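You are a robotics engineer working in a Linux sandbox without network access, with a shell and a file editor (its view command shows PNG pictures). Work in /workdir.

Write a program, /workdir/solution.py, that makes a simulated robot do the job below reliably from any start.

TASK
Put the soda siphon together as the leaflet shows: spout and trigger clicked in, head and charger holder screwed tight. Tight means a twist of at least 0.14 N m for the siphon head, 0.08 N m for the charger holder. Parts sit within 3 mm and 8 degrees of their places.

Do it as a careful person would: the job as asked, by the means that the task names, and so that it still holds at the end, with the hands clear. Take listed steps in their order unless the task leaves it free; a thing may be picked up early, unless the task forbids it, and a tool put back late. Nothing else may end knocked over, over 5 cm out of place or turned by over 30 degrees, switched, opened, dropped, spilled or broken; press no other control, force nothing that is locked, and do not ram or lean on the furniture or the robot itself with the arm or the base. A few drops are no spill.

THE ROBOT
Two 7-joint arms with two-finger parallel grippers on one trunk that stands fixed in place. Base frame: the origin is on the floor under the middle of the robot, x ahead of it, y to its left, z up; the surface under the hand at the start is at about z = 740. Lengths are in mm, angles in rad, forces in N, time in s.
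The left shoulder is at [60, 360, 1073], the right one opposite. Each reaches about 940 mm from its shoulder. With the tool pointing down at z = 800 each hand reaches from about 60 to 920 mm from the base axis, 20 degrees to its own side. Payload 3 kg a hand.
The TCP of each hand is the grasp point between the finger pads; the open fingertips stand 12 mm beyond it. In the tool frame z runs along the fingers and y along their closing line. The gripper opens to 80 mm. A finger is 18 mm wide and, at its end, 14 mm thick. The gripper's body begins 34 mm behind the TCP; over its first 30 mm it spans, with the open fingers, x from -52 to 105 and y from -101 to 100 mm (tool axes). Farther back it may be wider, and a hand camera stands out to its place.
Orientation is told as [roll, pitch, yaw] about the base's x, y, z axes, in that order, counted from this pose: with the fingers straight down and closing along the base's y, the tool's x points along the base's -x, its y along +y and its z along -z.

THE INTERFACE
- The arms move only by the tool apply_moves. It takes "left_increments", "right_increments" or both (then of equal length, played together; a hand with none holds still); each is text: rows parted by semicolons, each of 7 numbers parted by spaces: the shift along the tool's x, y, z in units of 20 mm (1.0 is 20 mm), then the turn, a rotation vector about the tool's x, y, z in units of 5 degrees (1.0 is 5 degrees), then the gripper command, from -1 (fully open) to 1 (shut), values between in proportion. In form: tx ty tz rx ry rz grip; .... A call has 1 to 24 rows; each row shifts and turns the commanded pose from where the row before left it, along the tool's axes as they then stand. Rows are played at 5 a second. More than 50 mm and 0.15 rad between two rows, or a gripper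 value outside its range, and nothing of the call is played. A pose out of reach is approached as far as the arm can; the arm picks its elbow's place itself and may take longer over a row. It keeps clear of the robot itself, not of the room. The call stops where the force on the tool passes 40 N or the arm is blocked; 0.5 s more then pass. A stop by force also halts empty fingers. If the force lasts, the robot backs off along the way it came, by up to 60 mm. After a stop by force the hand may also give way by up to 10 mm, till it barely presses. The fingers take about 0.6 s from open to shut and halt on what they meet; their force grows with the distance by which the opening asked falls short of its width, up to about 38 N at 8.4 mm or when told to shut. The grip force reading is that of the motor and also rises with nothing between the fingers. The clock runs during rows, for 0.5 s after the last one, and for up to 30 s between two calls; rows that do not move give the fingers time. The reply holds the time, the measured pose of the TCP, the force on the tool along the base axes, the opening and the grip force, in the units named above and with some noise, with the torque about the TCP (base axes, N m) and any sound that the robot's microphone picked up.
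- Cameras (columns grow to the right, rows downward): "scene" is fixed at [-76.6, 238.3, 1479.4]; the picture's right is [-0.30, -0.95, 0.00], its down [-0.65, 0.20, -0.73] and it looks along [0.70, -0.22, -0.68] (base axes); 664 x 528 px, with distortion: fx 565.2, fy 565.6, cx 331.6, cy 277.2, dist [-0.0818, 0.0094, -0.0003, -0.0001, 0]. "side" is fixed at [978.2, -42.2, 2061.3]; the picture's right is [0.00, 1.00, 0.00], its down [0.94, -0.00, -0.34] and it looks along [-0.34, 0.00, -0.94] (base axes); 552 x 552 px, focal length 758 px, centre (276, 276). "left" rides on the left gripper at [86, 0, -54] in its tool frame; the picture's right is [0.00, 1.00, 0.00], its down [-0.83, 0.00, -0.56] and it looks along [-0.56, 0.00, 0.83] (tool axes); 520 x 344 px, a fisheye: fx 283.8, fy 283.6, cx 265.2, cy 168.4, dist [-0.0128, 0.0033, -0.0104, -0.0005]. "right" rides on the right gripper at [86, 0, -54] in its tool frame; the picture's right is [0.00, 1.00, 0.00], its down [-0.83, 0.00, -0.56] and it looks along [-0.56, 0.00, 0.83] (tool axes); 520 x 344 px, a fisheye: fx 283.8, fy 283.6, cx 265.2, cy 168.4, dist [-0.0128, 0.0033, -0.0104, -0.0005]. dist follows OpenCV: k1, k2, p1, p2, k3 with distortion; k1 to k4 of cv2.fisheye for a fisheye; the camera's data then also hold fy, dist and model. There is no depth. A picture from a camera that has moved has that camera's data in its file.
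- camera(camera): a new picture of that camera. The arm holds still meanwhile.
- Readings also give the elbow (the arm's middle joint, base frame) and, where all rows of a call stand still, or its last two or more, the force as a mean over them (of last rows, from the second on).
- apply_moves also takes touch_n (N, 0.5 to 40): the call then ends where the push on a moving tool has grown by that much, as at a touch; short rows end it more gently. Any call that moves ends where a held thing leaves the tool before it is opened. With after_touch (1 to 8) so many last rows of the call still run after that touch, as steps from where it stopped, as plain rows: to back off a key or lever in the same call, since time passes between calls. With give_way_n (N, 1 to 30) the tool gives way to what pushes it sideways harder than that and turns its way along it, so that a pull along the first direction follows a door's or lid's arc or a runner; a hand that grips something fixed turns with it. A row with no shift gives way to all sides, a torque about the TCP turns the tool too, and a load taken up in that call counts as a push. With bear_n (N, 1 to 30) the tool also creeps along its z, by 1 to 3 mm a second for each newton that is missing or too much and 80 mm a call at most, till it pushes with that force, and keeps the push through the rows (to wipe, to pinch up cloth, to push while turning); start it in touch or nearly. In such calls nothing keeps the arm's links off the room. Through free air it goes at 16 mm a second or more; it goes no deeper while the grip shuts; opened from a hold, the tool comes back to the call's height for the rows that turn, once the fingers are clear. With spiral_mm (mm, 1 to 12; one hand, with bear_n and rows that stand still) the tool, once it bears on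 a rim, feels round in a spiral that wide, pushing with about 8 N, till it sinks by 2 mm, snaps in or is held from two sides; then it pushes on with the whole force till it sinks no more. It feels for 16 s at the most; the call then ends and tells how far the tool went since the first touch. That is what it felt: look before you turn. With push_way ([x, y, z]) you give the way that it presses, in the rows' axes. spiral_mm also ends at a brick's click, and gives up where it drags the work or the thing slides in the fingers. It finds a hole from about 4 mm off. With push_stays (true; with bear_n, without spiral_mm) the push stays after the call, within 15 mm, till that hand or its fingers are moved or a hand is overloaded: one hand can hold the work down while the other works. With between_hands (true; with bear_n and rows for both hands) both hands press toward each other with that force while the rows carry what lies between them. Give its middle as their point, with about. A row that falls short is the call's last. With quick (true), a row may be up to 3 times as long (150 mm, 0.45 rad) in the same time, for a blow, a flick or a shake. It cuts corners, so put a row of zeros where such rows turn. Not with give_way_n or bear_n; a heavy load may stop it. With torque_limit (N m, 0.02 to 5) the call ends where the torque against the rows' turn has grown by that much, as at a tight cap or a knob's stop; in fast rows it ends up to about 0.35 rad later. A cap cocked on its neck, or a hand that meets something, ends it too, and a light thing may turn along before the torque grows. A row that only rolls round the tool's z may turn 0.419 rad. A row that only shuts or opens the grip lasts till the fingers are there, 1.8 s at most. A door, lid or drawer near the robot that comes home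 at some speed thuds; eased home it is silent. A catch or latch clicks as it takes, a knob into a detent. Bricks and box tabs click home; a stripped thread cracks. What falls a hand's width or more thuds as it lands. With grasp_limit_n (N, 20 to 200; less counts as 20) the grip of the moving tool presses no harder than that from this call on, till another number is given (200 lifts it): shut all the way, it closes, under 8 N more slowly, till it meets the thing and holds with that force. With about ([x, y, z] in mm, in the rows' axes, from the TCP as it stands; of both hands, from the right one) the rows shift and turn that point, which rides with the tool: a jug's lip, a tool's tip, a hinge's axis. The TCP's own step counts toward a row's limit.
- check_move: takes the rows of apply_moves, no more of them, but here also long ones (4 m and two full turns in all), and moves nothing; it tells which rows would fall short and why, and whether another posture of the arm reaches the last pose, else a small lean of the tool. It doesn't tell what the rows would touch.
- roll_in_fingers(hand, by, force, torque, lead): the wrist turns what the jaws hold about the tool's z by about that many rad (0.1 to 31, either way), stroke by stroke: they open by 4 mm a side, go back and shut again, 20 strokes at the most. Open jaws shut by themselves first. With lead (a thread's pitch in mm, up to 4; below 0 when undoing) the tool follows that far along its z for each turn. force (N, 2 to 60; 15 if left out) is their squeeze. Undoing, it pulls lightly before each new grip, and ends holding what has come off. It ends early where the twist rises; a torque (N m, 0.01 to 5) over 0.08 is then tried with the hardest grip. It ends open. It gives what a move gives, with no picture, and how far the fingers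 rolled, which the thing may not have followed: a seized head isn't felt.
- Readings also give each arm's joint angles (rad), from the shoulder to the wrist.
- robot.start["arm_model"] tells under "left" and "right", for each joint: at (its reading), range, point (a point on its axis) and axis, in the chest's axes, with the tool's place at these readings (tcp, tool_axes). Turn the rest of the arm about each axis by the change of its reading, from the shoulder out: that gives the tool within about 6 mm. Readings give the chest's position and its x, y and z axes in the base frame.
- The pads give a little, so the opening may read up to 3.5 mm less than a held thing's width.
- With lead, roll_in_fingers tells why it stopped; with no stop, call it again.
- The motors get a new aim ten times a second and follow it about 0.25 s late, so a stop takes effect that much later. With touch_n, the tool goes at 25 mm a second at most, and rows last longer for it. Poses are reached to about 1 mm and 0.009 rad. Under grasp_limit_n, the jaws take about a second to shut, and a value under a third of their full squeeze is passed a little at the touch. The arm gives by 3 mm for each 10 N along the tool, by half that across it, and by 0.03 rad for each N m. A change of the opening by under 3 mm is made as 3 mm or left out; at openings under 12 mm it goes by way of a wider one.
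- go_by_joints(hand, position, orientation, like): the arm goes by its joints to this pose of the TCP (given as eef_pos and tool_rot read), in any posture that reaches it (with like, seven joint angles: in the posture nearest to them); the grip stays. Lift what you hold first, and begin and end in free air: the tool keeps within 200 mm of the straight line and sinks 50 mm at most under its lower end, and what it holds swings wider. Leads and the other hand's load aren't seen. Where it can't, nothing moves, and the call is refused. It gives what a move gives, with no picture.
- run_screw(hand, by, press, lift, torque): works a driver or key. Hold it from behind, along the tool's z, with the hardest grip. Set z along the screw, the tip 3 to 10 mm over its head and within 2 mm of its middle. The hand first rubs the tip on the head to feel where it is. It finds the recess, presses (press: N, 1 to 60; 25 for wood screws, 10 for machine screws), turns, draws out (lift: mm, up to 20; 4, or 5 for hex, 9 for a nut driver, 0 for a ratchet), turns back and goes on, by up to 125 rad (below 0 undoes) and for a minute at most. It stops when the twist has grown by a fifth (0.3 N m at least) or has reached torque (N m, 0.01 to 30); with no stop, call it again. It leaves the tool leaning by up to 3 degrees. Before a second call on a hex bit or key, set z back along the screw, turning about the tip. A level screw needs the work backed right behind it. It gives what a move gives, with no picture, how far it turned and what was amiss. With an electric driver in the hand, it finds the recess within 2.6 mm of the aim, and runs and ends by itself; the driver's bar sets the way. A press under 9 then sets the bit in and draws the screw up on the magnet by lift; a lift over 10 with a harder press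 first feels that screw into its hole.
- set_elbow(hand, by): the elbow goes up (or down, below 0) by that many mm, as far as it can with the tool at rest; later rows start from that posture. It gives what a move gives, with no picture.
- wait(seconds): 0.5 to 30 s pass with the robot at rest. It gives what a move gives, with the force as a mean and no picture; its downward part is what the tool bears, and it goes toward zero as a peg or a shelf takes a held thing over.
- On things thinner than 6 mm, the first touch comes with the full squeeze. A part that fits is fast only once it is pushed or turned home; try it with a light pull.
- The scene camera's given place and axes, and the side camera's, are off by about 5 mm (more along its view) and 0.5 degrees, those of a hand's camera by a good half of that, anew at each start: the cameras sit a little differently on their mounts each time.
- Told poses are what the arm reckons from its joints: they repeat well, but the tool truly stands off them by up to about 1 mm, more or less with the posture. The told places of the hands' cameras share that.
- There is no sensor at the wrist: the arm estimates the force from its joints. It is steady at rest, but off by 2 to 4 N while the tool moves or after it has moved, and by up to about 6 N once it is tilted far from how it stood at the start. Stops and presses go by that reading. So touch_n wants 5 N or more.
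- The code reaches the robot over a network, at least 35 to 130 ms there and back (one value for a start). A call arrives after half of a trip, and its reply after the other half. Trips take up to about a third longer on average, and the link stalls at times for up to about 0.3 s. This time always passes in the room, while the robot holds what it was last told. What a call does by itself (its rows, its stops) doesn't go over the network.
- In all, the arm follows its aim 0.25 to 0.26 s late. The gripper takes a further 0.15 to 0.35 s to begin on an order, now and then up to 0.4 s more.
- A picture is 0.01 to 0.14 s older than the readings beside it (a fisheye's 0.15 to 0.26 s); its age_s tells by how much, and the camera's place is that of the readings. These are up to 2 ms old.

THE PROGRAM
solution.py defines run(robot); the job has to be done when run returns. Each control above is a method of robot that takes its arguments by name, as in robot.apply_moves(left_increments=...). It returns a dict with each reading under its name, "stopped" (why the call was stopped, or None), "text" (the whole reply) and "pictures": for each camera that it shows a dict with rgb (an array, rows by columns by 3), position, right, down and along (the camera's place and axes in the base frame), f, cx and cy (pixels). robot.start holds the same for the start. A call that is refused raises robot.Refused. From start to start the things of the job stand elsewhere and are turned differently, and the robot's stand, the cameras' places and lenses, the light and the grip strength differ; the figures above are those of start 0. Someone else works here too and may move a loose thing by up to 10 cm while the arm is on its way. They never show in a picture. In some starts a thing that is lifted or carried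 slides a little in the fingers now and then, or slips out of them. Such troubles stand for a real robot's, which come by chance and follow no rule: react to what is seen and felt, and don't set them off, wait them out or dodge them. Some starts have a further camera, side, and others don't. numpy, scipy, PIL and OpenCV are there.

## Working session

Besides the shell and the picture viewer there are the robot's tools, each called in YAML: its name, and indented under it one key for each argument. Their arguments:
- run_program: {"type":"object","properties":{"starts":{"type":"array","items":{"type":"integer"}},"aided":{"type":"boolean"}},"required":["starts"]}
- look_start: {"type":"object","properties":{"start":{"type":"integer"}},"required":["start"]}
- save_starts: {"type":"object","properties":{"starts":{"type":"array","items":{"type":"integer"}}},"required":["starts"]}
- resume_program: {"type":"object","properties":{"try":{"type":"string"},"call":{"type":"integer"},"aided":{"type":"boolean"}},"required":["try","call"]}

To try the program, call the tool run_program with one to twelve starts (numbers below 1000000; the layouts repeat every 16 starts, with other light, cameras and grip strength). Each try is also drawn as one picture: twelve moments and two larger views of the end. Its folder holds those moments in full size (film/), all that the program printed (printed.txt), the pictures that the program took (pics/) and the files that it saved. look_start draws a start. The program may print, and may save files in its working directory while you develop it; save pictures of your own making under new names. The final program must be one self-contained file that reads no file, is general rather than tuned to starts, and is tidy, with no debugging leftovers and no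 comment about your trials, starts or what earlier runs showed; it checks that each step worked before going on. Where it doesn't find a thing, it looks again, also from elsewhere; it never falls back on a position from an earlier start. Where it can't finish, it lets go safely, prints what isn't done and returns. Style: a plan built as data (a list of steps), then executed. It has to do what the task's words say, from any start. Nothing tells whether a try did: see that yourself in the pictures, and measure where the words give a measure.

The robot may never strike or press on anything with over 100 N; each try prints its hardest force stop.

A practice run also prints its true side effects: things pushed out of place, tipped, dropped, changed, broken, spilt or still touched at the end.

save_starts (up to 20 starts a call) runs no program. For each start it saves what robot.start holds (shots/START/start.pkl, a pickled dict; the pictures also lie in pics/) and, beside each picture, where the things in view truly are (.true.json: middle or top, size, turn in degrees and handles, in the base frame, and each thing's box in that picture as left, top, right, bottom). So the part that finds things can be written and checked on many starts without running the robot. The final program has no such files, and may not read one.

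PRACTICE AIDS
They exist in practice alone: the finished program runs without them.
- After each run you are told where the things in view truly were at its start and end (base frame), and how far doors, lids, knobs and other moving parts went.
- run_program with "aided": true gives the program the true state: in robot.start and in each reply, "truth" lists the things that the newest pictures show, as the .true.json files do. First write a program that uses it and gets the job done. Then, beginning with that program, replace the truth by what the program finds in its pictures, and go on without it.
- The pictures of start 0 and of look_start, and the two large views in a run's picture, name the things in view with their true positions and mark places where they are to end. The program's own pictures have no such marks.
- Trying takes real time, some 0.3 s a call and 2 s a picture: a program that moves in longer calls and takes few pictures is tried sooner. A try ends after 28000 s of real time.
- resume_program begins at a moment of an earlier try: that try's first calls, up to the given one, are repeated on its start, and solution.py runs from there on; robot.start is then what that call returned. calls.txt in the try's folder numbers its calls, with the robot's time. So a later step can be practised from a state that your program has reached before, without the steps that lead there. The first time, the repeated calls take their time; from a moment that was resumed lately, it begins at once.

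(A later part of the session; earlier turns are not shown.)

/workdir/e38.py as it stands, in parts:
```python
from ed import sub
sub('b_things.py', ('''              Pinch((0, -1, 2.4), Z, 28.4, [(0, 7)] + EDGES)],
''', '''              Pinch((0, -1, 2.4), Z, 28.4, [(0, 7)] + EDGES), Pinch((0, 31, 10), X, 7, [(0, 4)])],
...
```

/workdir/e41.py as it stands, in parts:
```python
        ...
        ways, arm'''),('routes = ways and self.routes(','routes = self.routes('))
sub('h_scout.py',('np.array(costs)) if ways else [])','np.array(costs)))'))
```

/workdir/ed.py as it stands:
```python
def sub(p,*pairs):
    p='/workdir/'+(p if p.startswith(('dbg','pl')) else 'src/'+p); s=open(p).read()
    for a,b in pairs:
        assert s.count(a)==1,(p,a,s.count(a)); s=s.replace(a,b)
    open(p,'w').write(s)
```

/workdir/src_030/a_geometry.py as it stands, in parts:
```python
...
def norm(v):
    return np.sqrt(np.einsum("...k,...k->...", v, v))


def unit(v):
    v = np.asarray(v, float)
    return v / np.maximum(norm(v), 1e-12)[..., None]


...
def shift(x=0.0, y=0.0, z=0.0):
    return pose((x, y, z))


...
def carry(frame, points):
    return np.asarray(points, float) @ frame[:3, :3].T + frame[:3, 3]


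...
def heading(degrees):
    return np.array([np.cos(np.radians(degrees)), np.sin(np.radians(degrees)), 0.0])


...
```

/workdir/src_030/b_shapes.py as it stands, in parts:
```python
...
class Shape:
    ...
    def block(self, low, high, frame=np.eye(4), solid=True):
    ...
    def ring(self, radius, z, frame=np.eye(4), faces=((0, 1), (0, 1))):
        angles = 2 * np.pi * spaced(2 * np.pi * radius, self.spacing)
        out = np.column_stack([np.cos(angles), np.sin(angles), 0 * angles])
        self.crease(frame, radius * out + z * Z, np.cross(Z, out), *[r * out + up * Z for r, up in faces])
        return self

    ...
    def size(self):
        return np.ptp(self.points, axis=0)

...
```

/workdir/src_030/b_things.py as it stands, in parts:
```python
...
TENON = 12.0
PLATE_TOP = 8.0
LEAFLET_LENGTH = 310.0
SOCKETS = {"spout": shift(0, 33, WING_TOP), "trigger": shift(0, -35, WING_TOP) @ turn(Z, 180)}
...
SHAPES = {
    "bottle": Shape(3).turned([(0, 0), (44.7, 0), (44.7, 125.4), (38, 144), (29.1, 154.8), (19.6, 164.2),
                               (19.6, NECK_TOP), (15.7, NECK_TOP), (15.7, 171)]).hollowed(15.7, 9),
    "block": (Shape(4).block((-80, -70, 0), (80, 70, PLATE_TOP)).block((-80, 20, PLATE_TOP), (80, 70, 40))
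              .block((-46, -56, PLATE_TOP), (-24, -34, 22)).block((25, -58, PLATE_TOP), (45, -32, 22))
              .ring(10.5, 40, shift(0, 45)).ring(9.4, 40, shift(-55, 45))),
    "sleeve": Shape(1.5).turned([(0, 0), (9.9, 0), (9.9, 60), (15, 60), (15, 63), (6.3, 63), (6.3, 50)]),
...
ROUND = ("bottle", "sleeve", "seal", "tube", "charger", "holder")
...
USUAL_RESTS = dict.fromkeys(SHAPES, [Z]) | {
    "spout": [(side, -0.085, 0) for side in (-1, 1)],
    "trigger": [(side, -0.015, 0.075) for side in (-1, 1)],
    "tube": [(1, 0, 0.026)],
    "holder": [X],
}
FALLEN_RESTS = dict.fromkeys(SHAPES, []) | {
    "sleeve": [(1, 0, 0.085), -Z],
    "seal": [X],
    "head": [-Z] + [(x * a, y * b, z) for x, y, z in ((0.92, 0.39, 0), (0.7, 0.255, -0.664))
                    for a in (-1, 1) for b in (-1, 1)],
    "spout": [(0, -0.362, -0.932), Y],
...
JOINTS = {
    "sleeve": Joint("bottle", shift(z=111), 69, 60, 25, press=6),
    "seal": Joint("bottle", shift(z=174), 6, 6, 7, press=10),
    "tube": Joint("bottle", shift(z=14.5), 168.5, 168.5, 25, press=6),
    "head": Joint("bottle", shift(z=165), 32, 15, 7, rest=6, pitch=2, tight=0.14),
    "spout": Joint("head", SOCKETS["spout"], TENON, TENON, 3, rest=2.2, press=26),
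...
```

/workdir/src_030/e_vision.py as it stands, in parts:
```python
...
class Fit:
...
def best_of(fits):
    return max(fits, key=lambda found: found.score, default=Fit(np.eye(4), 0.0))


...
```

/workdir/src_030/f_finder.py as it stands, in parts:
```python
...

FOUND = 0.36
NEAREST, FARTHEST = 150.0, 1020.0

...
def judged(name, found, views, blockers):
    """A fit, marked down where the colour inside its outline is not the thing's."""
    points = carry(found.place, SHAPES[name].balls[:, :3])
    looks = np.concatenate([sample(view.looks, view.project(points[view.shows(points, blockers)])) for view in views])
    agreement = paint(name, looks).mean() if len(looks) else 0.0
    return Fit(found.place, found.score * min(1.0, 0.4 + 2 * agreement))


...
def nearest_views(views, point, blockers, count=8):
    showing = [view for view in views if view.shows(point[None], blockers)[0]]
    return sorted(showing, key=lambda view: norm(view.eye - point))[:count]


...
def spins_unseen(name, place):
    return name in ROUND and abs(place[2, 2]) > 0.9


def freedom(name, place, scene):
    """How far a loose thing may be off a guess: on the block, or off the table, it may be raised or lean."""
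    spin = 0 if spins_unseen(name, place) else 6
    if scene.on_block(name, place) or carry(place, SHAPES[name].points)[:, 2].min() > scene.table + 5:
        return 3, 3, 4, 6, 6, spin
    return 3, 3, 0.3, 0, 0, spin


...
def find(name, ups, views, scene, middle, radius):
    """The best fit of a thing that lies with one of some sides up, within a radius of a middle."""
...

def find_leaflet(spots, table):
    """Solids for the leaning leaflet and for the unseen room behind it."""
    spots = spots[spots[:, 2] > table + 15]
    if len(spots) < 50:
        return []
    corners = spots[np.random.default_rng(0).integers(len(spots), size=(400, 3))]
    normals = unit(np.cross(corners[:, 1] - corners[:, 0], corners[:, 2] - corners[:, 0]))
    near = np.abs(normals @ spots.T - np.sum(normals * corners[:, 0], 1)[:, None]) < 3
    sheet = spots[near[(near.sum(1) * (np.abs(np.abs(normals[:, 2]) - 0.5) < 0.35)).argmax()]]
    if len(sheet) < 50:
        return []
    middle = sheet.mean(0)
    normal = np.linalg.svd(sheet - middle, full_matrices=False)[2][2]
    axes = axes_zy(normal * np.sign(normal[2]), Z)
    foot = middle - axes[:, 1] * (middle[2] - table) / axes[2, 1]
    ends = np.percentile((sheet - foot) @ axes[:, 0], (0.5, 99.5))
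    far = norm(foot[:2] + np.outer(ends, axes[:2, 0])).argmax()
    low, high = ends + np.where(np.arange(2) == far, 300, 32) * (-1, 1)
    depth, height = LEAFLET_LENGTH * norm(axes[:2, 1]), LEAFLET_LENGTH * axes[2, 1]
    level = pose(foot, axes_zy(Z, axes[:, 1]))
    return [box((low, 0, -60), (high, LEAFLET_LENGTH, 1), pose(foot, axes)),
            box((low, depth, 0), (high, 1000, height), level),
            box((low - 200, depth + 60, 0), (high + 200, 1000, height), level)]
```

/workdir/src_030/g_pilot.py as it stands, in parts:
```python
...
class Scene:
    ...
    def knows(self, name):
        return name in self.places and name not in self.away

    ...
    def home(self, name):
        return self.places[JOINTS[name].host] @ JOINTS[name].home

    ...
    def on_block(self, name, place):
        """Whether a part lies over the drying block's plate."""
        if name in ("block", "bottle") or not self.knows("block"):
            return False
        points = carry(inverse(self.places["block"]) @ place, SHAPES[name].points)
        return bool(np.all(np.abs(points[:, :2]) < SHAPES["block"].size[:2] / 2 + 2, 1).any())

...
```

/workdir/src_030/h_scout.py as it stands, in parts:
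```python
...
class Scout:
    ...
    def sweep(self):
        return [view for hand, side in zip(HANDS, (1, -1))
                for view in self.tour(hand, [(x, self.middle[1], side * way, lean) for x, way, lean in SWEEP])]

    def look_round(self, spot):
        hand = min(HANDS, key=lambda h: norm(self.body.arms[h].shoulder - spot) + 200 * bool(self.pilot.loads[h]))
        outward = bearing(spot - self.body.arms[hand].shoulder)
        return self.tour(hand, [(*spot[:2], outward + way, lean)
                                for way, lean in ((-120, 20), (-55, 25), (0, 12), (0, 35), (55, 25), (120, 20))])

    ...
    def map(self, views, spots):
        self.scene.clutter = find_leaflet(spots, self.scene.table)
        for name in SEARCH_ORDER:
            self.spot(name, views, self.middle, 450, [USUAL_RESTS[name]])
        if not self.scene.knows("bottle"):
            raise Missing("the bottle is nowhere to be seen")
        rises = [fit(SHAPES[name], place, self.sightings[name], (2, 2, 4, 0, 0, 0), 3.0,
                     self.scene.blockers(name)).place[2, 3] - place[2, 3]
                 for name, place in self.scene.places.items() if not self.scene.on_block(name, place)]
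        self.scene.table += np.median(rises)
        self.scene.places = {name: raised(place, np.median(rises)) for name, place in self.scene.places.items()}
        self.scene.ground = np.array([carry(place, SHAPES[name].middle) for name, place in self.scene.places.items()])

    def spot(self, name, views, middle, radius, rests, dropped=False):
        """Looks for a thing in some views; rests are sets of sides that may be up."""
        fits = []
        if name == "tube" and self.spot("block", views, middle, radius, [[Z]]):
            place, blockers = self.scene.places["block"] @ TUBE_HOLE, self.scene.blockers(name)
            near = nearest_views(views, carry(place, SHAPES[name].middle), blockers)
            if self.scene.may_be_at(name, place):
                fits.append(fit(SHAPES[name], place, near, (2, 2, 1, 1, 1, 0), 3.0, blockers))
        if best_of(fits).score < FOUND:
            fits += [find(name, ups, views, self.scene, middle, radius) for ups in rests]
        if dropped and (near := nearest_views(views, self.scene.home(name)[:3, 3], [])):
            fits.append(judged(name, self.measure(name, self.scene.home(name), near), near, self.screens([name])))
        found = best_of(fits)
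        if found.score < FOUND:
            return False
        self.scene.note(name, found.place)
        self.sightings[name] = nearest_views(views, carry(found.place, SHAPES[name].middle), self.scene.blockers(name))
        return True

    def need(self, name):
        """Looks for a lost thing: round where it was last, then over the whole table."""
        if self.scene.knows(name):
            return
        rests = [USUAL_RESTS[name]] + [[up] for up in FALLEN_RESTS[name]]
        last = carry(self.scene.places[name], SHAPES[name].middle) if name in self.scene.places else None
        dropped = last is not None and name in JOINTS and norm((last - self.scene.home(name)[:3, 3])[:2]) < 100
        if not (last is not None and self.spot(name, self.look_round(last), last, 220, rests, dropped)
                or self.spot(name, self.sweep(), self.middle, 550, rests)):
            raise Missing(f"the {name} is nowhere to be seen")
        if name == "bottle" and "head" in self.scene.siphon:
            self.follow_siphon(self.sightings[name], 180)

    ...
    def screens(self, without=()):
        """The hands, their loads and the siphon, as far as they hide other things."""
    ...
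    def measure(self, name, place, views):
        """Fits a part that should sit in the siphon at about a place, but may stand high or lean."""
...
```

View /workdir/v/ln1.png

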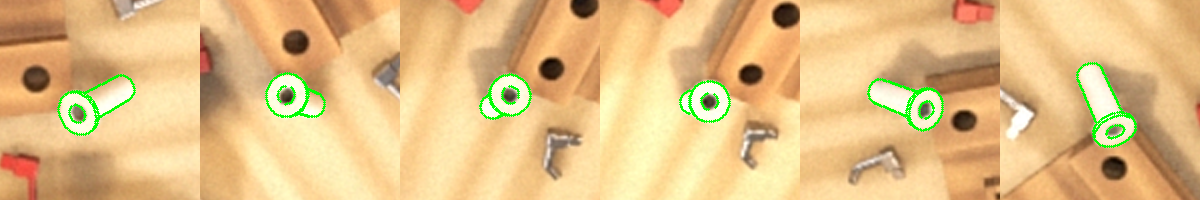

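```bash
cd /workdir && cat > e43.py <<'E'
from ed import sub
sub('b_things.py',('PLATE_TOP = 8.0\n','PLATE_TOP, BLOCK_TOP = 8.0, 40.0\n'),
('''.block((-80, 20, PLATE_TOP), (80, 70, 40))
''','''.block((-80, 20, PLATE_TOP), (80, 70, BLOCK_TOP))
'''),('.ring(10.5, 40, shift(0, 45)).ring(9.4, 40, shift(-55, 45))','.ring(10.5, BLOCK_TOP, shift(0, 45)).ring(9.4, BLOCK_TOP, shift(-55, 45))'))
sub('f_finder.py',('FOUND = 0.36\n','FOUND, SURE = 0.36, 0.6\n'),
('''abs(place[2, 2]) > 0.9

''','''abs(place[2, 2]) > 0.99


def lies_flat(name, place):
    """Whether a thing has one of its known sides up."""
    up = np.array([norm(place[2, :2]), 0, place[2, 2]]) if name in ROUND else place[2, :3]
    return (unit(USUAL_RESTS[name] + FALLEN_RESTS[name]) @ up).max() > 0.997

'''),
('''    """How far a loose thing may be off a guess: on the block, or off the table, it may be raised or lean."""
    spin = 0 if spins_unseen(name, place) else 6
    if scene.on_block(name, place) or carry(place, SHAPES[name].points)[:, 2].min() > scene.table + 5:
        return 3, 3, 4, 6, 6, spin
    return 3, 3, 0.3, 0, 0, spin
''','''    """How far a loose thing may be off a guess: unless it lies flat on the table, it may be raised or lean."""
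    spin = 0 if spins_unseen(name, place) else 6
    on_table = carry(place, SHAPES[name].points)[:, 2].min() < scene.table + 5 and not scene.on_block(name, place)
    return (3, 3, 0.3, 0, 0, spin) if on_table and lies_flat(name, place) else (3, 3, 4, 6, 6, spin)
'''),
('''def find_leaflet(''','''def slants(name):
    """Sides that may be up when a thing is propped on another."""
    step = min(30, 1500 / SHAPES[name].size.max()) if name in ROUND else 30
    return [np.cos(tilt) * Z + np.sin(tilt) * heading(way) for tilt in np.radians(np.arange(step, 175, step))
            for way in ([0] if name in ROUND else np.arange(0, 350, step / np.sin(tilt)))]


def find_propped(name, views, scene, middle, radius):
    """The best fit of a thing that leans on another or lies on top of the block, marked down as less likely."""
    fits = [find(name, [up], views, scene, middle, radius) for up in slants(name)]
    if scene.knows("block"):
        higher, top = replace(scene, table=scene.table + BLOCK_TOP), carry(scene.places["block"], (0, 45, 0))
        fits += [find(name, [up], views, higher, top, 90) for up in USUAL_RESTS[name] + FALLEN_RESTS[name]]
    found = best_of(fits)
    return Fit(found.place, 0.88 * found.score)


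def find_leaflet('''))
sub('h_scout.py',('self.spot(name, views, self.middle, 450, [USUAL_RESTS[name]])','self.spot(name, views, self.middle, 450)'),
('''    def spot(self, name, views, middle, radius, rests, dropped=False):
        """Looks for a thing in some views; rests are sets of sides that may be up."""
        fits = []
        if name == "tube" and self.spot("block", views, middle, radius, [[Z]]):''',
'''    def spot(self, name, views, middle, radius, fallen=False):
        """Looks for a thing in some views; one that may have fallen can lie any way, or in its place."""
        fits, rests = [], [USUAL_RESTS[name]] + [[up] for up in FALLEN_RESTS[name] if fallen]
        if name == "tube" and self.spot("block", views, middle, radius):'''),
('''        if dropped and (near := nearest_views(views, self.scene.home(name)[:3, 3], [])):
            fits.append(judged(name, self.measure(name, self.scene.home(name), near), near, self.screens([name])))
''','''        if fallen and self.scene.was_over_home(name) and (near := nearest_views(views, self.scene.home(name)[:3, 3], [])):
            fits.append(judged(name, self.measure(name, self.scene.home(name), near), near, self.screens([name])))
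        if fallen and best_of(fits).score < SURE:
            fits.append(find_propped(name, views, self.scene, middle, radius))
'''),
('''        rests = [USUAL_RESTS[name]] + [[up] for up in FALLEN_RESTS[name]]
        last = carry(self.scene.places[name], SHAPES[name].middle) if name in self.scene.places else None
        dropped = last is not None and name in JOINTS and norm((last - self.scene.home(name)[:3, 3])[:2]) < 100
        if not (last is not None and self.spot(name, self.look_round(last), last, 220, rests, dropped)
                or self.spot(name, self.sweep(), self.middle, 550, rests)):
''','''        last = carry(self.scene.places[name], SHAPES[name].middle) if name in self.scene.places else None
        if not (last is not None and self.spot(name, self.look_round(last), last, 220, name in JOINTS)
                or self.spot(name, self.sweep(), self.middle, 550, name in JOINTS)):
'''))
E
python3 e43.py; sed -n '/def spot/,/def confirm/p' src/h_scout.py
```

```text
    def spot(self, name, views, middle, radius, fallen=False):
        """Looks for a thing in some views; one that may have fallen can lie any way, or in its place."""
        fits, rests = [], [USUAL_RESTS[name]] + [[up] for up in FALLEN_RESTS[name] if fallen]
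        if name == "tube" and self.spot("block", views, middle, radius):
            place, blockers = self.scene.places["block"] @ TUBE_HOLE, self.scene.blockers(name)
            near = nearest_views(views, carry(place, SHAPES[name].middle), blockers)
            if self.scene.may_be_at(name, place):
                fits.append(fit(SHAPES[name], place, near, (2, 2, 1, 1, 1, 0), 3.0, blockers))
        if best_of(fits).score < FOUND:
            fits += [find(name, ups, views, self.scene, middle, radius) for ups in rests]
        if fallen and self.scene.was_over_home(name) and (near := nearest_views(views, self.scene.home(name)[:3, 3], [])):
            fits.append(judged(name, self.measure(name, self.scene.home(name), near), near, self.screens([name])))
        if fallen and best_of(fits).score < SURE:
            fits.append(find_propped(name, views, self.scene, middle, radius))
        found = best_of(fits)
        if found.score < FOUND:
            return False
        self.scene.note(name, found.place)
        self.sightings[name] = nearest_views(views, carry(found.place, SHAPES[name].middle), self.scene.blockers(name))
        return True

    def need(self, name):
        """Looks for a lost thing: round where it was last, then over the whole table."""
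        if self.scene.knows(name):
            return
        last = carry(self.scene.places[name], SHAPES[name].middle) if name in self.scene.places else None
        if not (last is not None and self.spot(name, self.look_round(last), last, 220, name in JOINTS)
                or self.spot(name, self.sweep(), self.middle, 550, name in JOINTS)):
            raise Missing(f"the {name} is nowhere to be seen")
        if name == "bottle" and "head" in self.scene.siphon:
            self.follow_siphon(self.sightings[name], 180)

    def confirm(self, name, hand):
```

```bash
cd /workdir && md5sum solution.py solution_030.py && wc -l src/*.py && ls && diff -r src src_030 | head -300
```

```text
461de3cabc5150e2614f3916c46c980b  solution.py
461de3cabc5150e2614f3916c46c980b  solution_030.py
   169 src/a_geometry.py
   119 src/b_shapes.py
   167 src/b_things.py
   150 src/c_arm.py
   100 src/d_body.py
   234 src/e_vision.py
   156 src/f_finder.py
   319 src/g_pilot.py
   194 src/h_scout.py
   432 src/i_porter.py
   311 src/j_fitter.py
    57 src/z_plan.py
  2408 total
bt1.py
bt2.py
build.py
c32.py
cal0.py
cd1.py
crop.py
cs.py
dbg.py
dev.py
di1.py
di_a.txt
di_b.txt
dims.py
dims2.py
e1.py
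e2.py
e3.py
e30.py
e31.py
e32.py
e33.py
e34.py
e35.py
e36.py
e37.py
e38.py
e39.py
e4.py
e40.py
e41.py
e42.py
e43.py
e5.py
ed.py
ex1.py
exp.py
fc1.py
fc2.py
fc3.py
fd1.py
fd2.py
fd3.py
fing.py
g32.py
grid.py
hg1.py
hy1.py
hy2.py
hy3.py
lg.sh
lib0.py
lib1.py
lib2.py
lib3.py
ln1.py
m1.py
mc1.py
mc2.py
mc_b3.txt
mc_f3.txt
mc_free1.txt
mc_free2.txt
mc_k3.txt
mc_l3.txt
mc_leaf1.txt
mc_leaf2.txt
mo1.png
mo1.py
mont.py
nopick_block3.pkl
nopick_bottle3.pkl
nopick_free3.pkl
nopick_leaf3.pkl
np1.py
or1.py
ov1.py
par.pkl
pf1.py
pics
pl1.py
pl10.py
pl11.py
pl2.py
pl3.py
pl4.py
pl5.py
pl6.py
pl7.py
pl8.py
pl9.py
po.pkl
ray.py
rs.py
runs
s4.py
sh1.py
sh2.py
sh_a.txt
sh_b.txt
shapes0.py
shots
sl1.py
solution.py
solution_030.py
sp1.py
sr1.py
src
src_021
src_027
src_029
src_030
src_v1
src_v2
start0
sv.py
t1.py
t2.py
t3.py
t4.py
t47.py
t47b.py
t5.py
tmp1.py
tw.py
tw2.py
undef.py
ur.py
v
w1.py
x1.py
x2.py
x3.py
diff -r src/b_things.py src_030/b_things.py
10c10
< PLATE_TOP, BLOCK_TOP = 8.0, 40.0
---
> PLATE_TOP = 8.0
22c22
<     "block": (Shape(4).block((-80, -70, 0), (80, 70, PLATE_TOP)).block((-80, 20, PLATE_TOP), (80, 70, BLOCK_TOP))
---
>     "block": (Shape(4).block((-80, -70, 0), (80, 70, PLATE_TOP)).block((-80, 20, PLATE_TOP), (80, 70, 40))
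24c24
<               .ring(10.5, BLOCK_TOP, shift(0, 45)).ring(9.4, BLOCK_TOP, shift(-55, 45))),
---
>               .ring(10.5, 40, shift(0, 45)).ring(9.4, 40, shift(-55, 45))),
diff -r src/f_finder.py src_030/f_finder.py
5c5
< FOUND, SURE = 0.36, 0.6
---
> FOUND = 0.36
71,77c71
<     return name in ROUND and abs(place[2, 2]) > 0.99
< 
< 
< def lies_flat(name, place):
<     """Whether a thing has one of its known sides up."""
<     up = np.array([norm(place[2, :2]), 0, place[2, 2]]) if name in ROUND else place[2, :3]
<     return (unit(USUAL_RESTS[name] + FALLEN_RESTS[name]) @ up).max() > 0.997
---
>     return name in ROUND and abs(place[2, 2]) > 0.9
81c75
<     """How far a loose thing may be off a guess: unless it lies flat on the table, it may be raised or lean."""
---
>     """How far a loose thing may be off a guess: on the block, or off the table, it may be raised or lean."""
83,84c77,79
<     on_table = carry(place, SHAPES[name].points)[:, 2].min() < scene.table + 5 and not scene.on_block(name, place)
<     return (3, 3, 0.3, 0, 0, spin) if on_table and lies_flat(name, place) else (3, 3, 4, 6, 6, spin)
---
>     if scene.on_block(name, place) or carry(place, SHAPES[name].points)[:, 2].min() > scene.table + 5:
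>         return 3, 3, 4, 6, 6, spin
>     return 3, 3, 0.3, 0, 0, spin
115,131d109
< 
< 
< def slants(name):
<     """Sides that may be up when a thing is propped on another."""
<     step = min(30, 1500 / SHAPES[name].size.max()) if name in ROUND else 30
<     return [np.cos(tilt) * Z + np.sin(tilt) * heading(way) for tilt in np.radians(np.arange(step, 175, step))
<             for way in ([0] if name in ROUND else np.arange(0, 350, step / np.sin(tilt)))]
< 
< 
< def find_propped(name, views, scene, middle, radius):
<     """The best fit of a thing that leans on another or lies on top of the block, marked down as less likely."""
<     fits = [find(name, [up], views, scene, middle, radius) for up in slants(name)]
<     if scene.knows("block"):
<         higher, top = replace(scene, table=scene.table + BLOCK_TOP), carry(scene.places["block"], (0, 45, 0))
<         fits += [find(name, [up], views, higher, top, 90) for up in USUAL_RESTS[name] + FALLEN_RESTS[name]]
<     found = best_of(fits)
<     return Fit(found.place, 0.88 * found.score)
diff -r src/h_scout.py src_030/h_scout.py
69c69
<             self.spot(name, views, self.middle, 450)
---
>             self.spot(name, views, self.middle, 450, [USUAL_RESTS[name]])
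79,82c79,82
<     def spot(self, name, views, middle, radius, fallen=False):
<         """Looks for a thing in some views; one that may have fallen can lie any way, or in its place."""
<         fits, rests = [], [USUAL_RESTS[name]] + [[up] for up in FALLEN_RESTS[name] if fallen]
<         if name == "tube" and self.spot("block", views, middle, radius):
---
>     def spot(self, name, views, middle, radius, rests, dropped=False):
>         """Looks for a thing in some views; rests are sets of sides that may be up."""
>         fits = []
>         if name == "tube" and self.spot("block", views, middle, radius, [[Z]]):
89c89
<         if fallen and self.scene.was_over_home(name) and (near := nearest_views(views, self.scene.home(name)[:3, 3], [])):
---
>         if dropped and (near := nearest_views(views, self.scene.home(name)[:3, 3], [])):
91,92d90
<         if fallen and best_of(fits).score < SURE:
<             fits.append(find_propped(name, views, self.scene, middle, radius))
103a102
>         rests = [USUAL_RESTS[name]] + [[up] for up in FALLEN_RESTS[name]]
105,106c104,106
<         if not (last is not None and self.spot(name, self.look_round(last), last, 220, name in JOINTS)
<                 or self.spot(name, self.sweep(), self.middle, 550, name in JOINTS)):
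---
>         dropped = last is not None and name in JOINTS and norm((last - self.scene.home(name)[:3, 3])[:2]) < 100
>         if not (last is not None and self.spot(name, self.look_round(last), last, 220, rests, dropped)
>                 or self.spot(name, self.sweep(), self.middle, 550, rests)):
```

```bash
cd /workdir && cat src/a_geometry.py src/b_shapes.py src/b_things.py
```

```text
"""Puts the soda siphon together with two arms and their hand cameras."""

import copy
import itertools
from dataclasses import dataclass, field, replace
from functools import cache, cached_property

import cv2
import numpy as np
from numpy.linalg import inv as inverse
from scipy import ndimage
from scipy.spatial import ConvexHull, QhullError
from scipy.spatial.transform import Rotation

# ---------------------------------------------------------------- geometry
# A pose is a 4 x 4 matrix; lengths are in mm.

X, Y, Z = np.eye(3)
HANDS = ("left", "right")
OTHER = {"left": "right", "right": "left"}
TOOL_DOWN = np.diag([-1.0, 1.0, -1.0])


class Trouble(Exception):
    """A step did not work; it may be tried again."""


class Refusal(Trouble):
    """The robot would not take a call, and nothing moved."""


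class Missing(Trouble):
    """A search of the whole table did not turn a thing up."""


def norm(v):
    return np.sqrt(np.einsum("...k,...k->...", v, v))


def unit(v):
    v = np.asarray(v, float)
    return v / np.maximum(norm(v), 1e-12)[..., None]


def pose(position=(0, 0, 0), axes=np.eye(3)):
    out = np.eye(4)
    out[:3, :3], out[:3, 3] = axes, position
    return out


def shift(x=0.0, y=0.0, z=0.0):
    return pose((x, y, z))


def turn(axis, degrees):
    return pose(axes=Rotation.from_rotvec(unit(axis) * np.radians(degrees)).as_matrix())


def nudge(six):
    """The pose of a shift and a rotation vector."""
    return pose(six[:3], Rotation.from_rotvec(six[3:]).as_matrix())


def raised(frames, height):
    frames = np.array(frames)
    frames[..., 2, 3] += height
    return frames


def shifted(frames, steps):
    """Poses moved by steps along the base's axes."""
    frames = np.array(np.broadcast_to(frames, (len(steps), 4, 4)))
    frames[:, :3, 3] += steps
    return frames


def carry(frame, points):
    return np.asarray(points, float) @ frame[:3, :3].T + frame[:3, 3]


def axes_zy(z, y):
    z = unit(z)
    y = unit(y - z * np.dot(y, z))
    return np.column_stack([np.cross(y, z), y, z])


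def heading(degrees):
    return np.array([np.cos(np.radians(degrees)), np.sin(np.radians(degrees)), 0.0])


def bearing(v):
    return np.degrees(np.arctan2(v[1], v[0]))


def rotation_between(a, b):
    """The rotation vector that takes pose a to pose b, in a's axes."""
    return Rotation.from_matrix(a[:3, :3].T @ b[:3, :3]).as_rotvec()


def between(a, b, step, angle):
    """Evenly spaced poses from a (left out) to b."""
    spin, way = rotation_between(a, b), b[:3, 3] - a[:3, 3]
    count = int(max(1, np.ceil(norm(way) / step), np.ceil(norm(spin) / angle)))
    return [pose(a[:3, 3] + way * s, a[:3, :3] @ Rotation.from_rotvec(spin * s).as_matrix())
            for s in np.arange(1, count + 1) / count]


def lattice(low, high, step):
    lines = [np.linspace(a, b, int(np.ceil((b - a) / step)) + 1) for a, b in zip(low, high)]
    return np.stack(np.meshgrid(*lines, indexing="ij"), -1).reshape(-1, len(lines))


def depth_among(others, points):
    """How far some points lie inside the outline of others, seen from above."""
    sides = ConvexHull(others[:, :2]).equations
    return -(points[..., :2] @ sides[:, :2].T + sides[:, 2]).max(-1)


@dataclass
class Solid:
    """A box, or a cylinder along z, about the origin of its frame."""
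    frame: np.ndarray
    half: tuple
    round: bool = False

    def distance(self, points):
        x, y, z = np.abs(np.tensordot(self.frame[:3, :3], points - self.frame[:3, 3], (0, -1)))
        across = [np.hypot(x, y) - self.half[0]] if self.round else [x - self.half[0], y - self.half[1]]
        over = np.array(across + [z - self.half[2]])
        return np.sqrt(np.sum(np.maximum(over, 0) ** 2, 0)) + np.minimum(over.max(0), 0)

    def hides(self, points, eye, shrink=0.5):
        """Whether it stands between each point and the eye."""
        start = (points - self.frame[:3, 3]) @ self.frame[:3, :3]
        way = (eye - points) @ self.frame[:3, :3]
        way = np.where(np.abs(way) < 1e-9, 1e-9, way)
        half = np.maximum(np.array(self.half) - shrink, 0.01)
        a, b = (-half - start) / way, (half - start) / way
        enter, leave = np.minimum(a, b).max(1), np.maximum(a, b).min(1)
        if self.round:
            square = np.sum(way[:, :2] ** 2, 1)
            middle = -np.sum(start[:, :2] * way[:, :2], 1) / square
            spread = np.sqrt(np.maximum(middle ** 2 - (np.sum(start[:, :2] ** 2, 1) - half[0] ** 2) / square, 0))
            enter, leave = np.maximum(enter, middle - spread), np.minimum(leave, middle + spread)
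        return (leave > np.maximum(enter, 0)) & (enter < 1)

    def moved(self, frame):
        return Solid(frame @ self.frame, self.half, self.round)

    def grown(self, margin):
        return Solid(self.frame, tuple(np.add(self.half, margin)), self.round)

    def balls(self, radius):
        """Balls (x, y, z, r) that fill it."""
        radius = min(radius, *self.half)
        inner = np.array(self.half) - radius
        points = lattice(-inner, inner, radius * 1.3)
        if self.round:
            points[:, :2] *= (inner[0] / np.maximum(norm(points[:, :2]), max(inner[0], 1e-9)))[:, None]
        return np.column_stack([carry(self.frame, points), np.full(len(points), radius)])


def box(low, high, frame=np.eye(4)):
    low, high = np.array(low, float), np.array(high, float)
    return Solid(frame @ pose((low + high) / 2), tuple((high - low) / 2))


def cylinder(radius, bottom, top, frame=np.eye(4)):
    return Solid(frame @ shift(z=(bottom + top) / 2), (radius, radius, (top - bottom) / 2), True)


# ---------------------------------------------------------------- shapes and the edges that they show

def spaced(length, spacing):
    count = max(1, int(round(length / spacing)))
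    return (np.arange(count) + 0.5) / count


class Shape:
    """A rigid body of blocks and turned pieces."""

    def __init__(self, spacing=2.0):
        self.spacing = spacing
        self.hull = []
        self.core = []
        self.creases = np.zeros((0, 4, 3))
        self.flanks = np.zeros((0, 9))

    def crease(self, frame, points, *directions):
        """Adds edge points, with the edge's direction and the normals of the faces on both sides."""
        rows = [carry(frame, points)] + [np.broadcast_to(d, np.shape(points)) @ frame[:3, :3].T for d in directions]
        self.creases = np.concatenate([self.creases, np.stack(rows, 1)])

    def block(self, low, high, frame=np.eye(4), solid=True):
        corners, axes = np.array([low, high], float), np.eye(3)
        for along, i, j in itertools.product(range(3), (0, 1), (0, 1)):
            length = high[along] - low[along]
            u, v = (along + 1) % 3, (along + 2) % 3
            if length > 0 and all(k or high[w] > low[w] for k, w in ((i, u), (j, v))):
                points = (np.outer(low[along] + length * spaced(length, self.spacing), axes[along])
                          + corners[i, u] * axes[u] + corners[j, v] * axes[v])
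                faces = (axes[u] * (2 * i - 1), axes[v] * (2 * j - 1)) if solid else (Z, Z)
                self.crease(frame, points, axes[along], *faces)
        if solid:
            self.hull.append(box(low, high, frame))
            self.core.append(self.hull[-1])
        return self

    def slot(self, middle, size):
        """The rim of a square hole in a top face."""
        half = np.array([size[0], size[1], 0]) / 2
        return self.block(middle - half, middle + half, solid=False)

    def ring(self, radius, z, frame=np.eye(4), faces=((0, 1), (0, 1))):
        angles = 2 * np.pi * spaced(2 * np.pi * radius, self.spacing)
        out = np.column_stack([np.cos(angles), np.sin(angles), 0 * angles])
        self.crease(frame, radius * out + z * Z, np.cross(Z, out), *[r * out + up * Z for r, up in faces])
        return self

    def turned(self, profile, frame=np.eye(4)):
        """A piece turned about z; its profile (radius, z) runs round the outside from bottom to top."""
        profile = np.array(profile, float)
        normals = unit(np.diff(profile, axis=0)[:, ::-1] * [1, -1])
        for corner, before, after in zip(profile[1:], normals, normals[1:]):
            self.ring(*corner, frame, (before, after))
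        for a, b, normal in zip(profile, profile[1:], normals):
            if b[1] > a[1]:
                self.hull.append(cylinder(max(a[0], b[0]), a[1], b[1], frame))
                self.core.append(cylinder(min(a[0], b[0]), a[1], b[1], frame))
                rows = [np.r_[carry(frame, z * Z), frame[:3, 2], r, normal]
                        for r, z in a + np.outer(spaced(norm(b - a), self.spacing), b - a)]
                self.flanks = np.vstack([self.flanks, rows])
        return self

    def hollowed(self, radius, depth):
        """Lets its top piece be looked into."""
        piece = self.core.pop()
        outer, top = piece.half[0], piece.frame[2, 3] + piece.half[2]
        self.core.append(cylinder(outer, top - 2 * piece.half[2], top - depth))
        self.core += [box((radius, -0.32 * outer, top - depth - 1), (outer - 1, 0.32 * outer, top), turn(Z, angle))
                      for angle in range(0, 360, 36)]
        return self

    def edges(self, eye):
        """The edges seen from a point in the shape's frame: points, directions, and which are outlines."""
        points, along, one, other = self.creases.transpose(1, 0, 2)
        sight = unit(eye - points)
        facing = np.stack([np.sum(one * sight, 1), np.sum(other * sight, 1)])
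        agree = np.sum(one * other, 1)
        outline = (facing.max(0) > 0) & (facing.min(0) <= 0)
        seen = outline | ((facing.min(0) > 0.15) & ((agree < 0.8) | (agree > 0.9999)))
        found = [(points[seen], along[seen], outline[seen])]
        centre, axis, (radius, out, up) = self.flanks[:, :3], self.flanks[:, 3:6], self.flanks[:, 6:].T
        height = np.sum((eye - centre) * axis, 1)
        flat = eye - centre - height[:, None] * axis
        cosine = (radius - up * height / out) / np.maximum(norm(flat), 1e-6)
        seen = np.abs(cosine) < 0.98
        for side in (-1, 1):
            sine = side * np.sqrt(np.maximum(1 - cosine ** 2, 0))
            spoke = cosine[:, None] * unit(flat) + sine[:, None] * np.cross(axis, unit(flat))
            found.append(((centre + radius[:, None] * spoke)[seen], (out[:, None] * axis - up[:, None] * spoke)[seen],
                          seen[seen]))
        points, along, outline = (np.concatenate(column) for column in zip(*found))
        seen = np.ones(len(points), bool)
        for solid in self.core:
            seen &= ~solid.hides(points, eye)
        return points[seen], along[seen], outline[seen]

    @cached_property
    def balls(self):
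        return np.vstack([solid.balls(8) for solid in self.hull])

    @cached_property
    def points(self):
        return self.creases[:, 0]

    @cached_property
    def middle(self):
        return (self.points.min(0) + self.points.max(0)) / 2

    @cached_property
    def size(self):
        return np.ptp(self.points, axis=0)

    def resting(self, up):
        """Its pose on the plane z = 0 with the given side up and its middle over the origin."""
        axes = axes_zy(up, Y if abs(up[1]) < 0.8 else X).T
        return pose(np.r_[-(axes @ self.middle)[:2], -(self.points @ axes[2]).min()], axes)


# ---------------------------------------------------------------- the things of the job
# Each shape has z up as it sits in the finished siphon; spout and trigger point along their y.

NECK_TOP = 180.0
WING_TOP = 42.0
BOSS_TOP = 56.0
TENON = 12.0
PLATE_TOP, BLOCK_TOP = 8.0, 40.0
LEAFLET_LENGTH = 310.0
SOCKETS = {"spout": shift(0, 33, WING_TOP), "trigger": shift(0, -35, WING_TOP) @ turn(Z, 180)}
TUBE_HOLE = shift(55, 45, PLATE_TOP)
SPOUT_PIPE = shift(0, 7, 11) @ turn(X, -90)
SPOUT_END = SPOUT_PIPE @ shift(z=24.5) @ turn(X, -47)
LEVER = shift(0, 7, 13.3) @ turn(X, 15)
DOME = [(8.9 * np.cos(a), 56.3 + 8.7 * np.sin(a)) for a in np.radians([0, 18, 36, 54, 72])]

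SHAPES = {
    "bottle": Shape(3).turned([(0, 0), (44.7, 0), (44.7, 125.4), (38, 144), (29.1, 154.8), (19.6, 164.2),
                               (19.6, NECK_TOP), (15.7, NECK_TOP), (15.7, 171)]).hollowed(15.7, 9),
    "block": (Shape(4).block((-80, -70, 0), (80, 70, PLATE_TOP)).block((-80, 20, PLATE_TOP), (80, 70, BLOCK_TOP))
              .block((-46, -56, PLATE_TOP), (-24, -34, 22)).block((25, -58, PLATE_TOP), (45, -32, 22))
              .ring(10.5, BLOCK_TOP, shift(0, 45)).ring(9.4, BLOCK_TOP, shift(-55, 45))),
    "sleeve": Shape(1.5).turned([(0, 0), (9.9, 0), (9.9, 60), (15, 60), (15, 63), (6.3, 63), (6.3, 50)]),
    "seal": Shape(1.5).turned([(0, 0), (14.9, 0), (14.9, 9), (5.8, 9), (5.8, 0)]),
    "tube": Shape(2).turned([(0, 0), (4.5, 0), (4.5, 168.5), (8.9, 168.5), (8.9, 182), (0, 182)]),
    "head": (Shape(1.5).turned([(0, 0), (24.4, 0), (24.9, 40), (10.7, 42.5), (10.7, BOSS_TOP), (6.4, BOSS_TOP),
                                (4.7, 54)])
             .block((-8.2, 24.5, 22.4), (8.2, 41.2, WING_TOP)).slot(SOCKETS["spout"][:3, 3], (8.7, 8.7))
             .block((-6.7, -45.2, 22.4), (6.7, -24.5, WING_TOP)).slot(SOCKETS["trigger"][:3, 3], (5.6, 12.7))),
    "spout": (Shape(1.2).block((-6.6, -6.6, 0), (6.6, 6.6, 16.6)).block((-3.8, -3.8, -11.8), (3.8, 3.8, 0))
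              .turned([(3.5, 0), (3.5, 24.5)], SPOUT_PIPE).turned([(3.5, 0), (3.5, 16), (0, 16)], SPOUT_END)),
    "trigger": (Shape(1.2).block((-6.5, -7.3, 0), (6.5, 7.3, 16.9)).block((-2.4, -5.8, -TENON), (2.4, 5.8, 0))
                .block((-7.2, 0, -2.3), (7.2, 39.1, 2.3), LEVER)),
    "charger": Shape(1.5).turned([(0, 0), (4.2, 0), (4.2, 10.2), (8.9, 20.2)] + DOME + [(0, 65)]),
    "holder": Shape(2).turned([(11.3, 10), (11.3, 0), (14.8, 0), (14.8, 70.3), (11.3, 75), (0, 75)]),
}

ROUND = ("bottle", "sleeve", "seal", "tube", "charger", "holder")

# Turns that leave a thing looking much the same.
TWINS = {"head": [turn(Z, 180)], "holder": [shift(z=75) @ turn(Y, 180) @ turn(Z, 180)]}

# Which way is up, in a thing's own axes: as it is laid out, and as it may lie after a fall.
USUAL_RESTS = dict.fromkeys(SHAPES, [Z]) | {
    "spout": [(side, -0.085, 0) for side in (-1, 1)],
    "trigger": [(side, -0.015, 0.075) for side in (-1, 1)],
    "tube": [(1, 0, 0.026)],
    "holder": [X],
}
FALLEN_RESTS = dict.fromkeys(SHAPES, []) | {
    "sleeve": [(1, 0, 0.085), -Z],
    "seal": [X],
    "head": [-Z] + [(x * a, y * b, z) for x, y, z in ((0.92, 0.39, 0), (0.7, 0.255, -0.664))
                    for a in (-1, 1) for b in (-1, 1)],
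    "spout": [(0, -0.362, -0.932), Y],
    "trigger": [(0, 0.167, -0.986), (0, -0.643, 0.766)],
    "charger": [X],
    "holder": [Z, -Z],
}
# How a part may be set down where its usual rest does not suit the grip; from a slant the seal tips onto its face.
SPARE_RESTS = FALLEN_RESTS | {"seal": [(0.55, 0, 0.83), (0.55, 0, -0.83)]}

# The ranges of View.looks on each thing.
ANY = (-9, 9)
RED = [(0.56, 9), (-9, 0.32), ANY, ANY]
STEEL = [(-0.1, 0.27), ANY, (-0.8, 9), (0.48, 9)]
PAINTS = {
    "bottle": [(-9, -0.12), ANY, ANY, ANY],
    "block": [(0.26, 0.55), (0.25, 0.6), ANY, ANY],
    "sleeve": [(-0.1, 0.14), (-9, 0.2), (0, 9), ANY],
    "seal": [(0.5, 9), (0.36, 9), ANY, ANY],
    "tube": [(-0.1, 0.2), (-9, 0.28), ANY, (0.4, 9)],
    "head": [(-0.1, 0.2), (-9, 0.2), (-9, -0.6), ANY],
    "spout": STEEL, "trigger": RED, "charger": STEEL, "holder": RED,
}
PAINT_BLUR = (0.16, 0.16, 0.4, 0.5)


@dataclass
class Joint:
    """How a part sits on the thing that takes it. Heights count from where it ends."""
    host: str
    home: np.ndarray
    clear: float  # the height at which its lower end is level with the siphon's top
    rim: float  # the height at which its lower end meets the narrow way in
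    loose: float  # the greatest height at which it may be let go
    rest: float = 0.0  # the height at which it stops until it is pushed or turned home
    press: float = 0.0  # a fingertip's push, in N, that helps it home
    pitch: float = 0.0
    tight: float = 0.0  # the least twist, in N m, of a screwed part
    covers: str = None  # a part that stands loose under it, and may have come to lean


JOINTS = {
    "sleeve": Joint("bottle", shift(z=111), 69, 60, 25, press=6),
    "seal": Joint("bottle", shift(z=174), 6, 6, 7, press=10),
    "tube": Joint("bottle", shift(z=14.5), 168.5, 168.5, 25, press=6),
    "head": Joint("bottle", shift(z=165), 32, 15, 7, rest=6, pitch=2, tight=0.14),
    "spout": Joint("head", SOCKETS["spout"], TENON, TENON, 3, rest=2.2, press=26),
    "trigger": Joint("head", SOCKETS["trigger"], TENON, TENON, 3, rest=2.2, press=26),
    "charger": Joint("head", shift(z=46), 10, 10, 2),
    "holder": Joint("head", shift(z=44), 67, 12, 6, rest=4.5, pitch=1.5, tight=0.08, covers="charger"),
}


@dataclass
class Pinch:
    """A place at which a part can be taken."""
    point: tuple
    line: np.ndarray  # the closing line; on a round part it may be turned about the axis
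    width: float
    pads: list  # where the point may lie on the pads, as the tool's x and z
    lean: float = -1.0  # how far the hand may lean for putting the part in with this pinch


WIDEST = 80.0
CLEARANCE = 13.0  # how much wider than a part the fingers open
CORNERS = [(-4, 8), (4, 8)]
EDGES = [(side * x, z) for x, z in ((5.5, 7), (5.5, 8.5), (6.5, 10)) for side in (-1, 1)]
PINCHES = {
    "sleeve": [Pinch((0, 0, 61.5), Y, 30, [(0, 7)], 60),
               Pinch((0, 0, 40), Y, 19.8, [(0, 7)] + CORNERS), Pinch((0, 0, 10), Y, 19.8, [(0, 4)])],
    "seal": [Pinch((0, 0, 6.5), Y, 29.8, [(0, 9.5), (-4, 9.5), (4, 9.5), (-1, 12), (1, 12)], 0)],
    "tube": [Pinch((0, 0, 175), Y, 17.8, [(0, 6)] + CORNERS, 60),
             *(Pinch((0, 0, z), Y, 9, [(0, 8)]) for z in (75, 100, 125))],
    "head": [Pinch((0, 0, 28), X, 49.8, [(0, 2), (0, 7)], 45),
             Pinch((0, 35, 32), X, 16.4, [(0, 7)]), Pinch((0, -37, 32), X, 13.4, [(0, 7)]),
             Pinch((0, 21, 21), Z, 42, [(0, 7)]), Pinch((0, -21, 21), Z, 42, [(0, 7)])],
    "spout": [Pinch((0, 0, 9), X, 13.4, [(0, 6), (0, 9)], 45),
              Pinch((0, 0, -6), Y, 7.6, EDGES), Pinch((0, 0, -6), X, 7.6, [(0, 7)]),
              Pinch((0, -1, 2.4), Z, 28.4, [(0, 7)] + EDGES), Pinch((0, 31, 10), X, 7, [(0, 4)])],
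    "trigger": [Pinch((0, -4, 9), X, 13.6, [(0, 6), (0, 9)], 45),
                Pinch((0, 0, -6), Y, 11.6, EDGES), Pinch((0, 0, -6), X, 4.8, [(0, 7)]),
                Pinch((0, -2, 2.4), Z, 28.9, [(0, 7)] + EDGES)],
    "charger": [Pinch((0, 0, 48), Y, 17.8, [(0, 4), (0, 8)] + CORNERS, 60)],
    "holder": [Pinch((0, 0, 58), Y, 29.6, [(0, 4), (0, 8)], 60), Pinch((0, 0, 14), Y, 29.6, [(0, 4)])],
}
GENTLE, HARDEST = 20, 200  # limits of the squeeze, in N


@dataclass(frozen=True)
class Grip:
    """A pose of the tool in a part's frame. Grips of one kind differ by a turn about a round part's axis."""
    pose: np.ndarray
    width: float
    kind: int = -1
    cost: float = 0.0
    final: bool = False  # the part can be put in with it
    firm: bool = True  # the part stays as it lay when the fingers shut

    @property
    def span(self):
        return min(self.width + CLEARANCE, WIDEST)


@dataclass
class Load:
    """A part in a hand."""
    name: str
    grip: Grip

    @property
    def seat(self):
        """The part's pose in the tool's frame."""
        return inverse(self.grip.pose)
```

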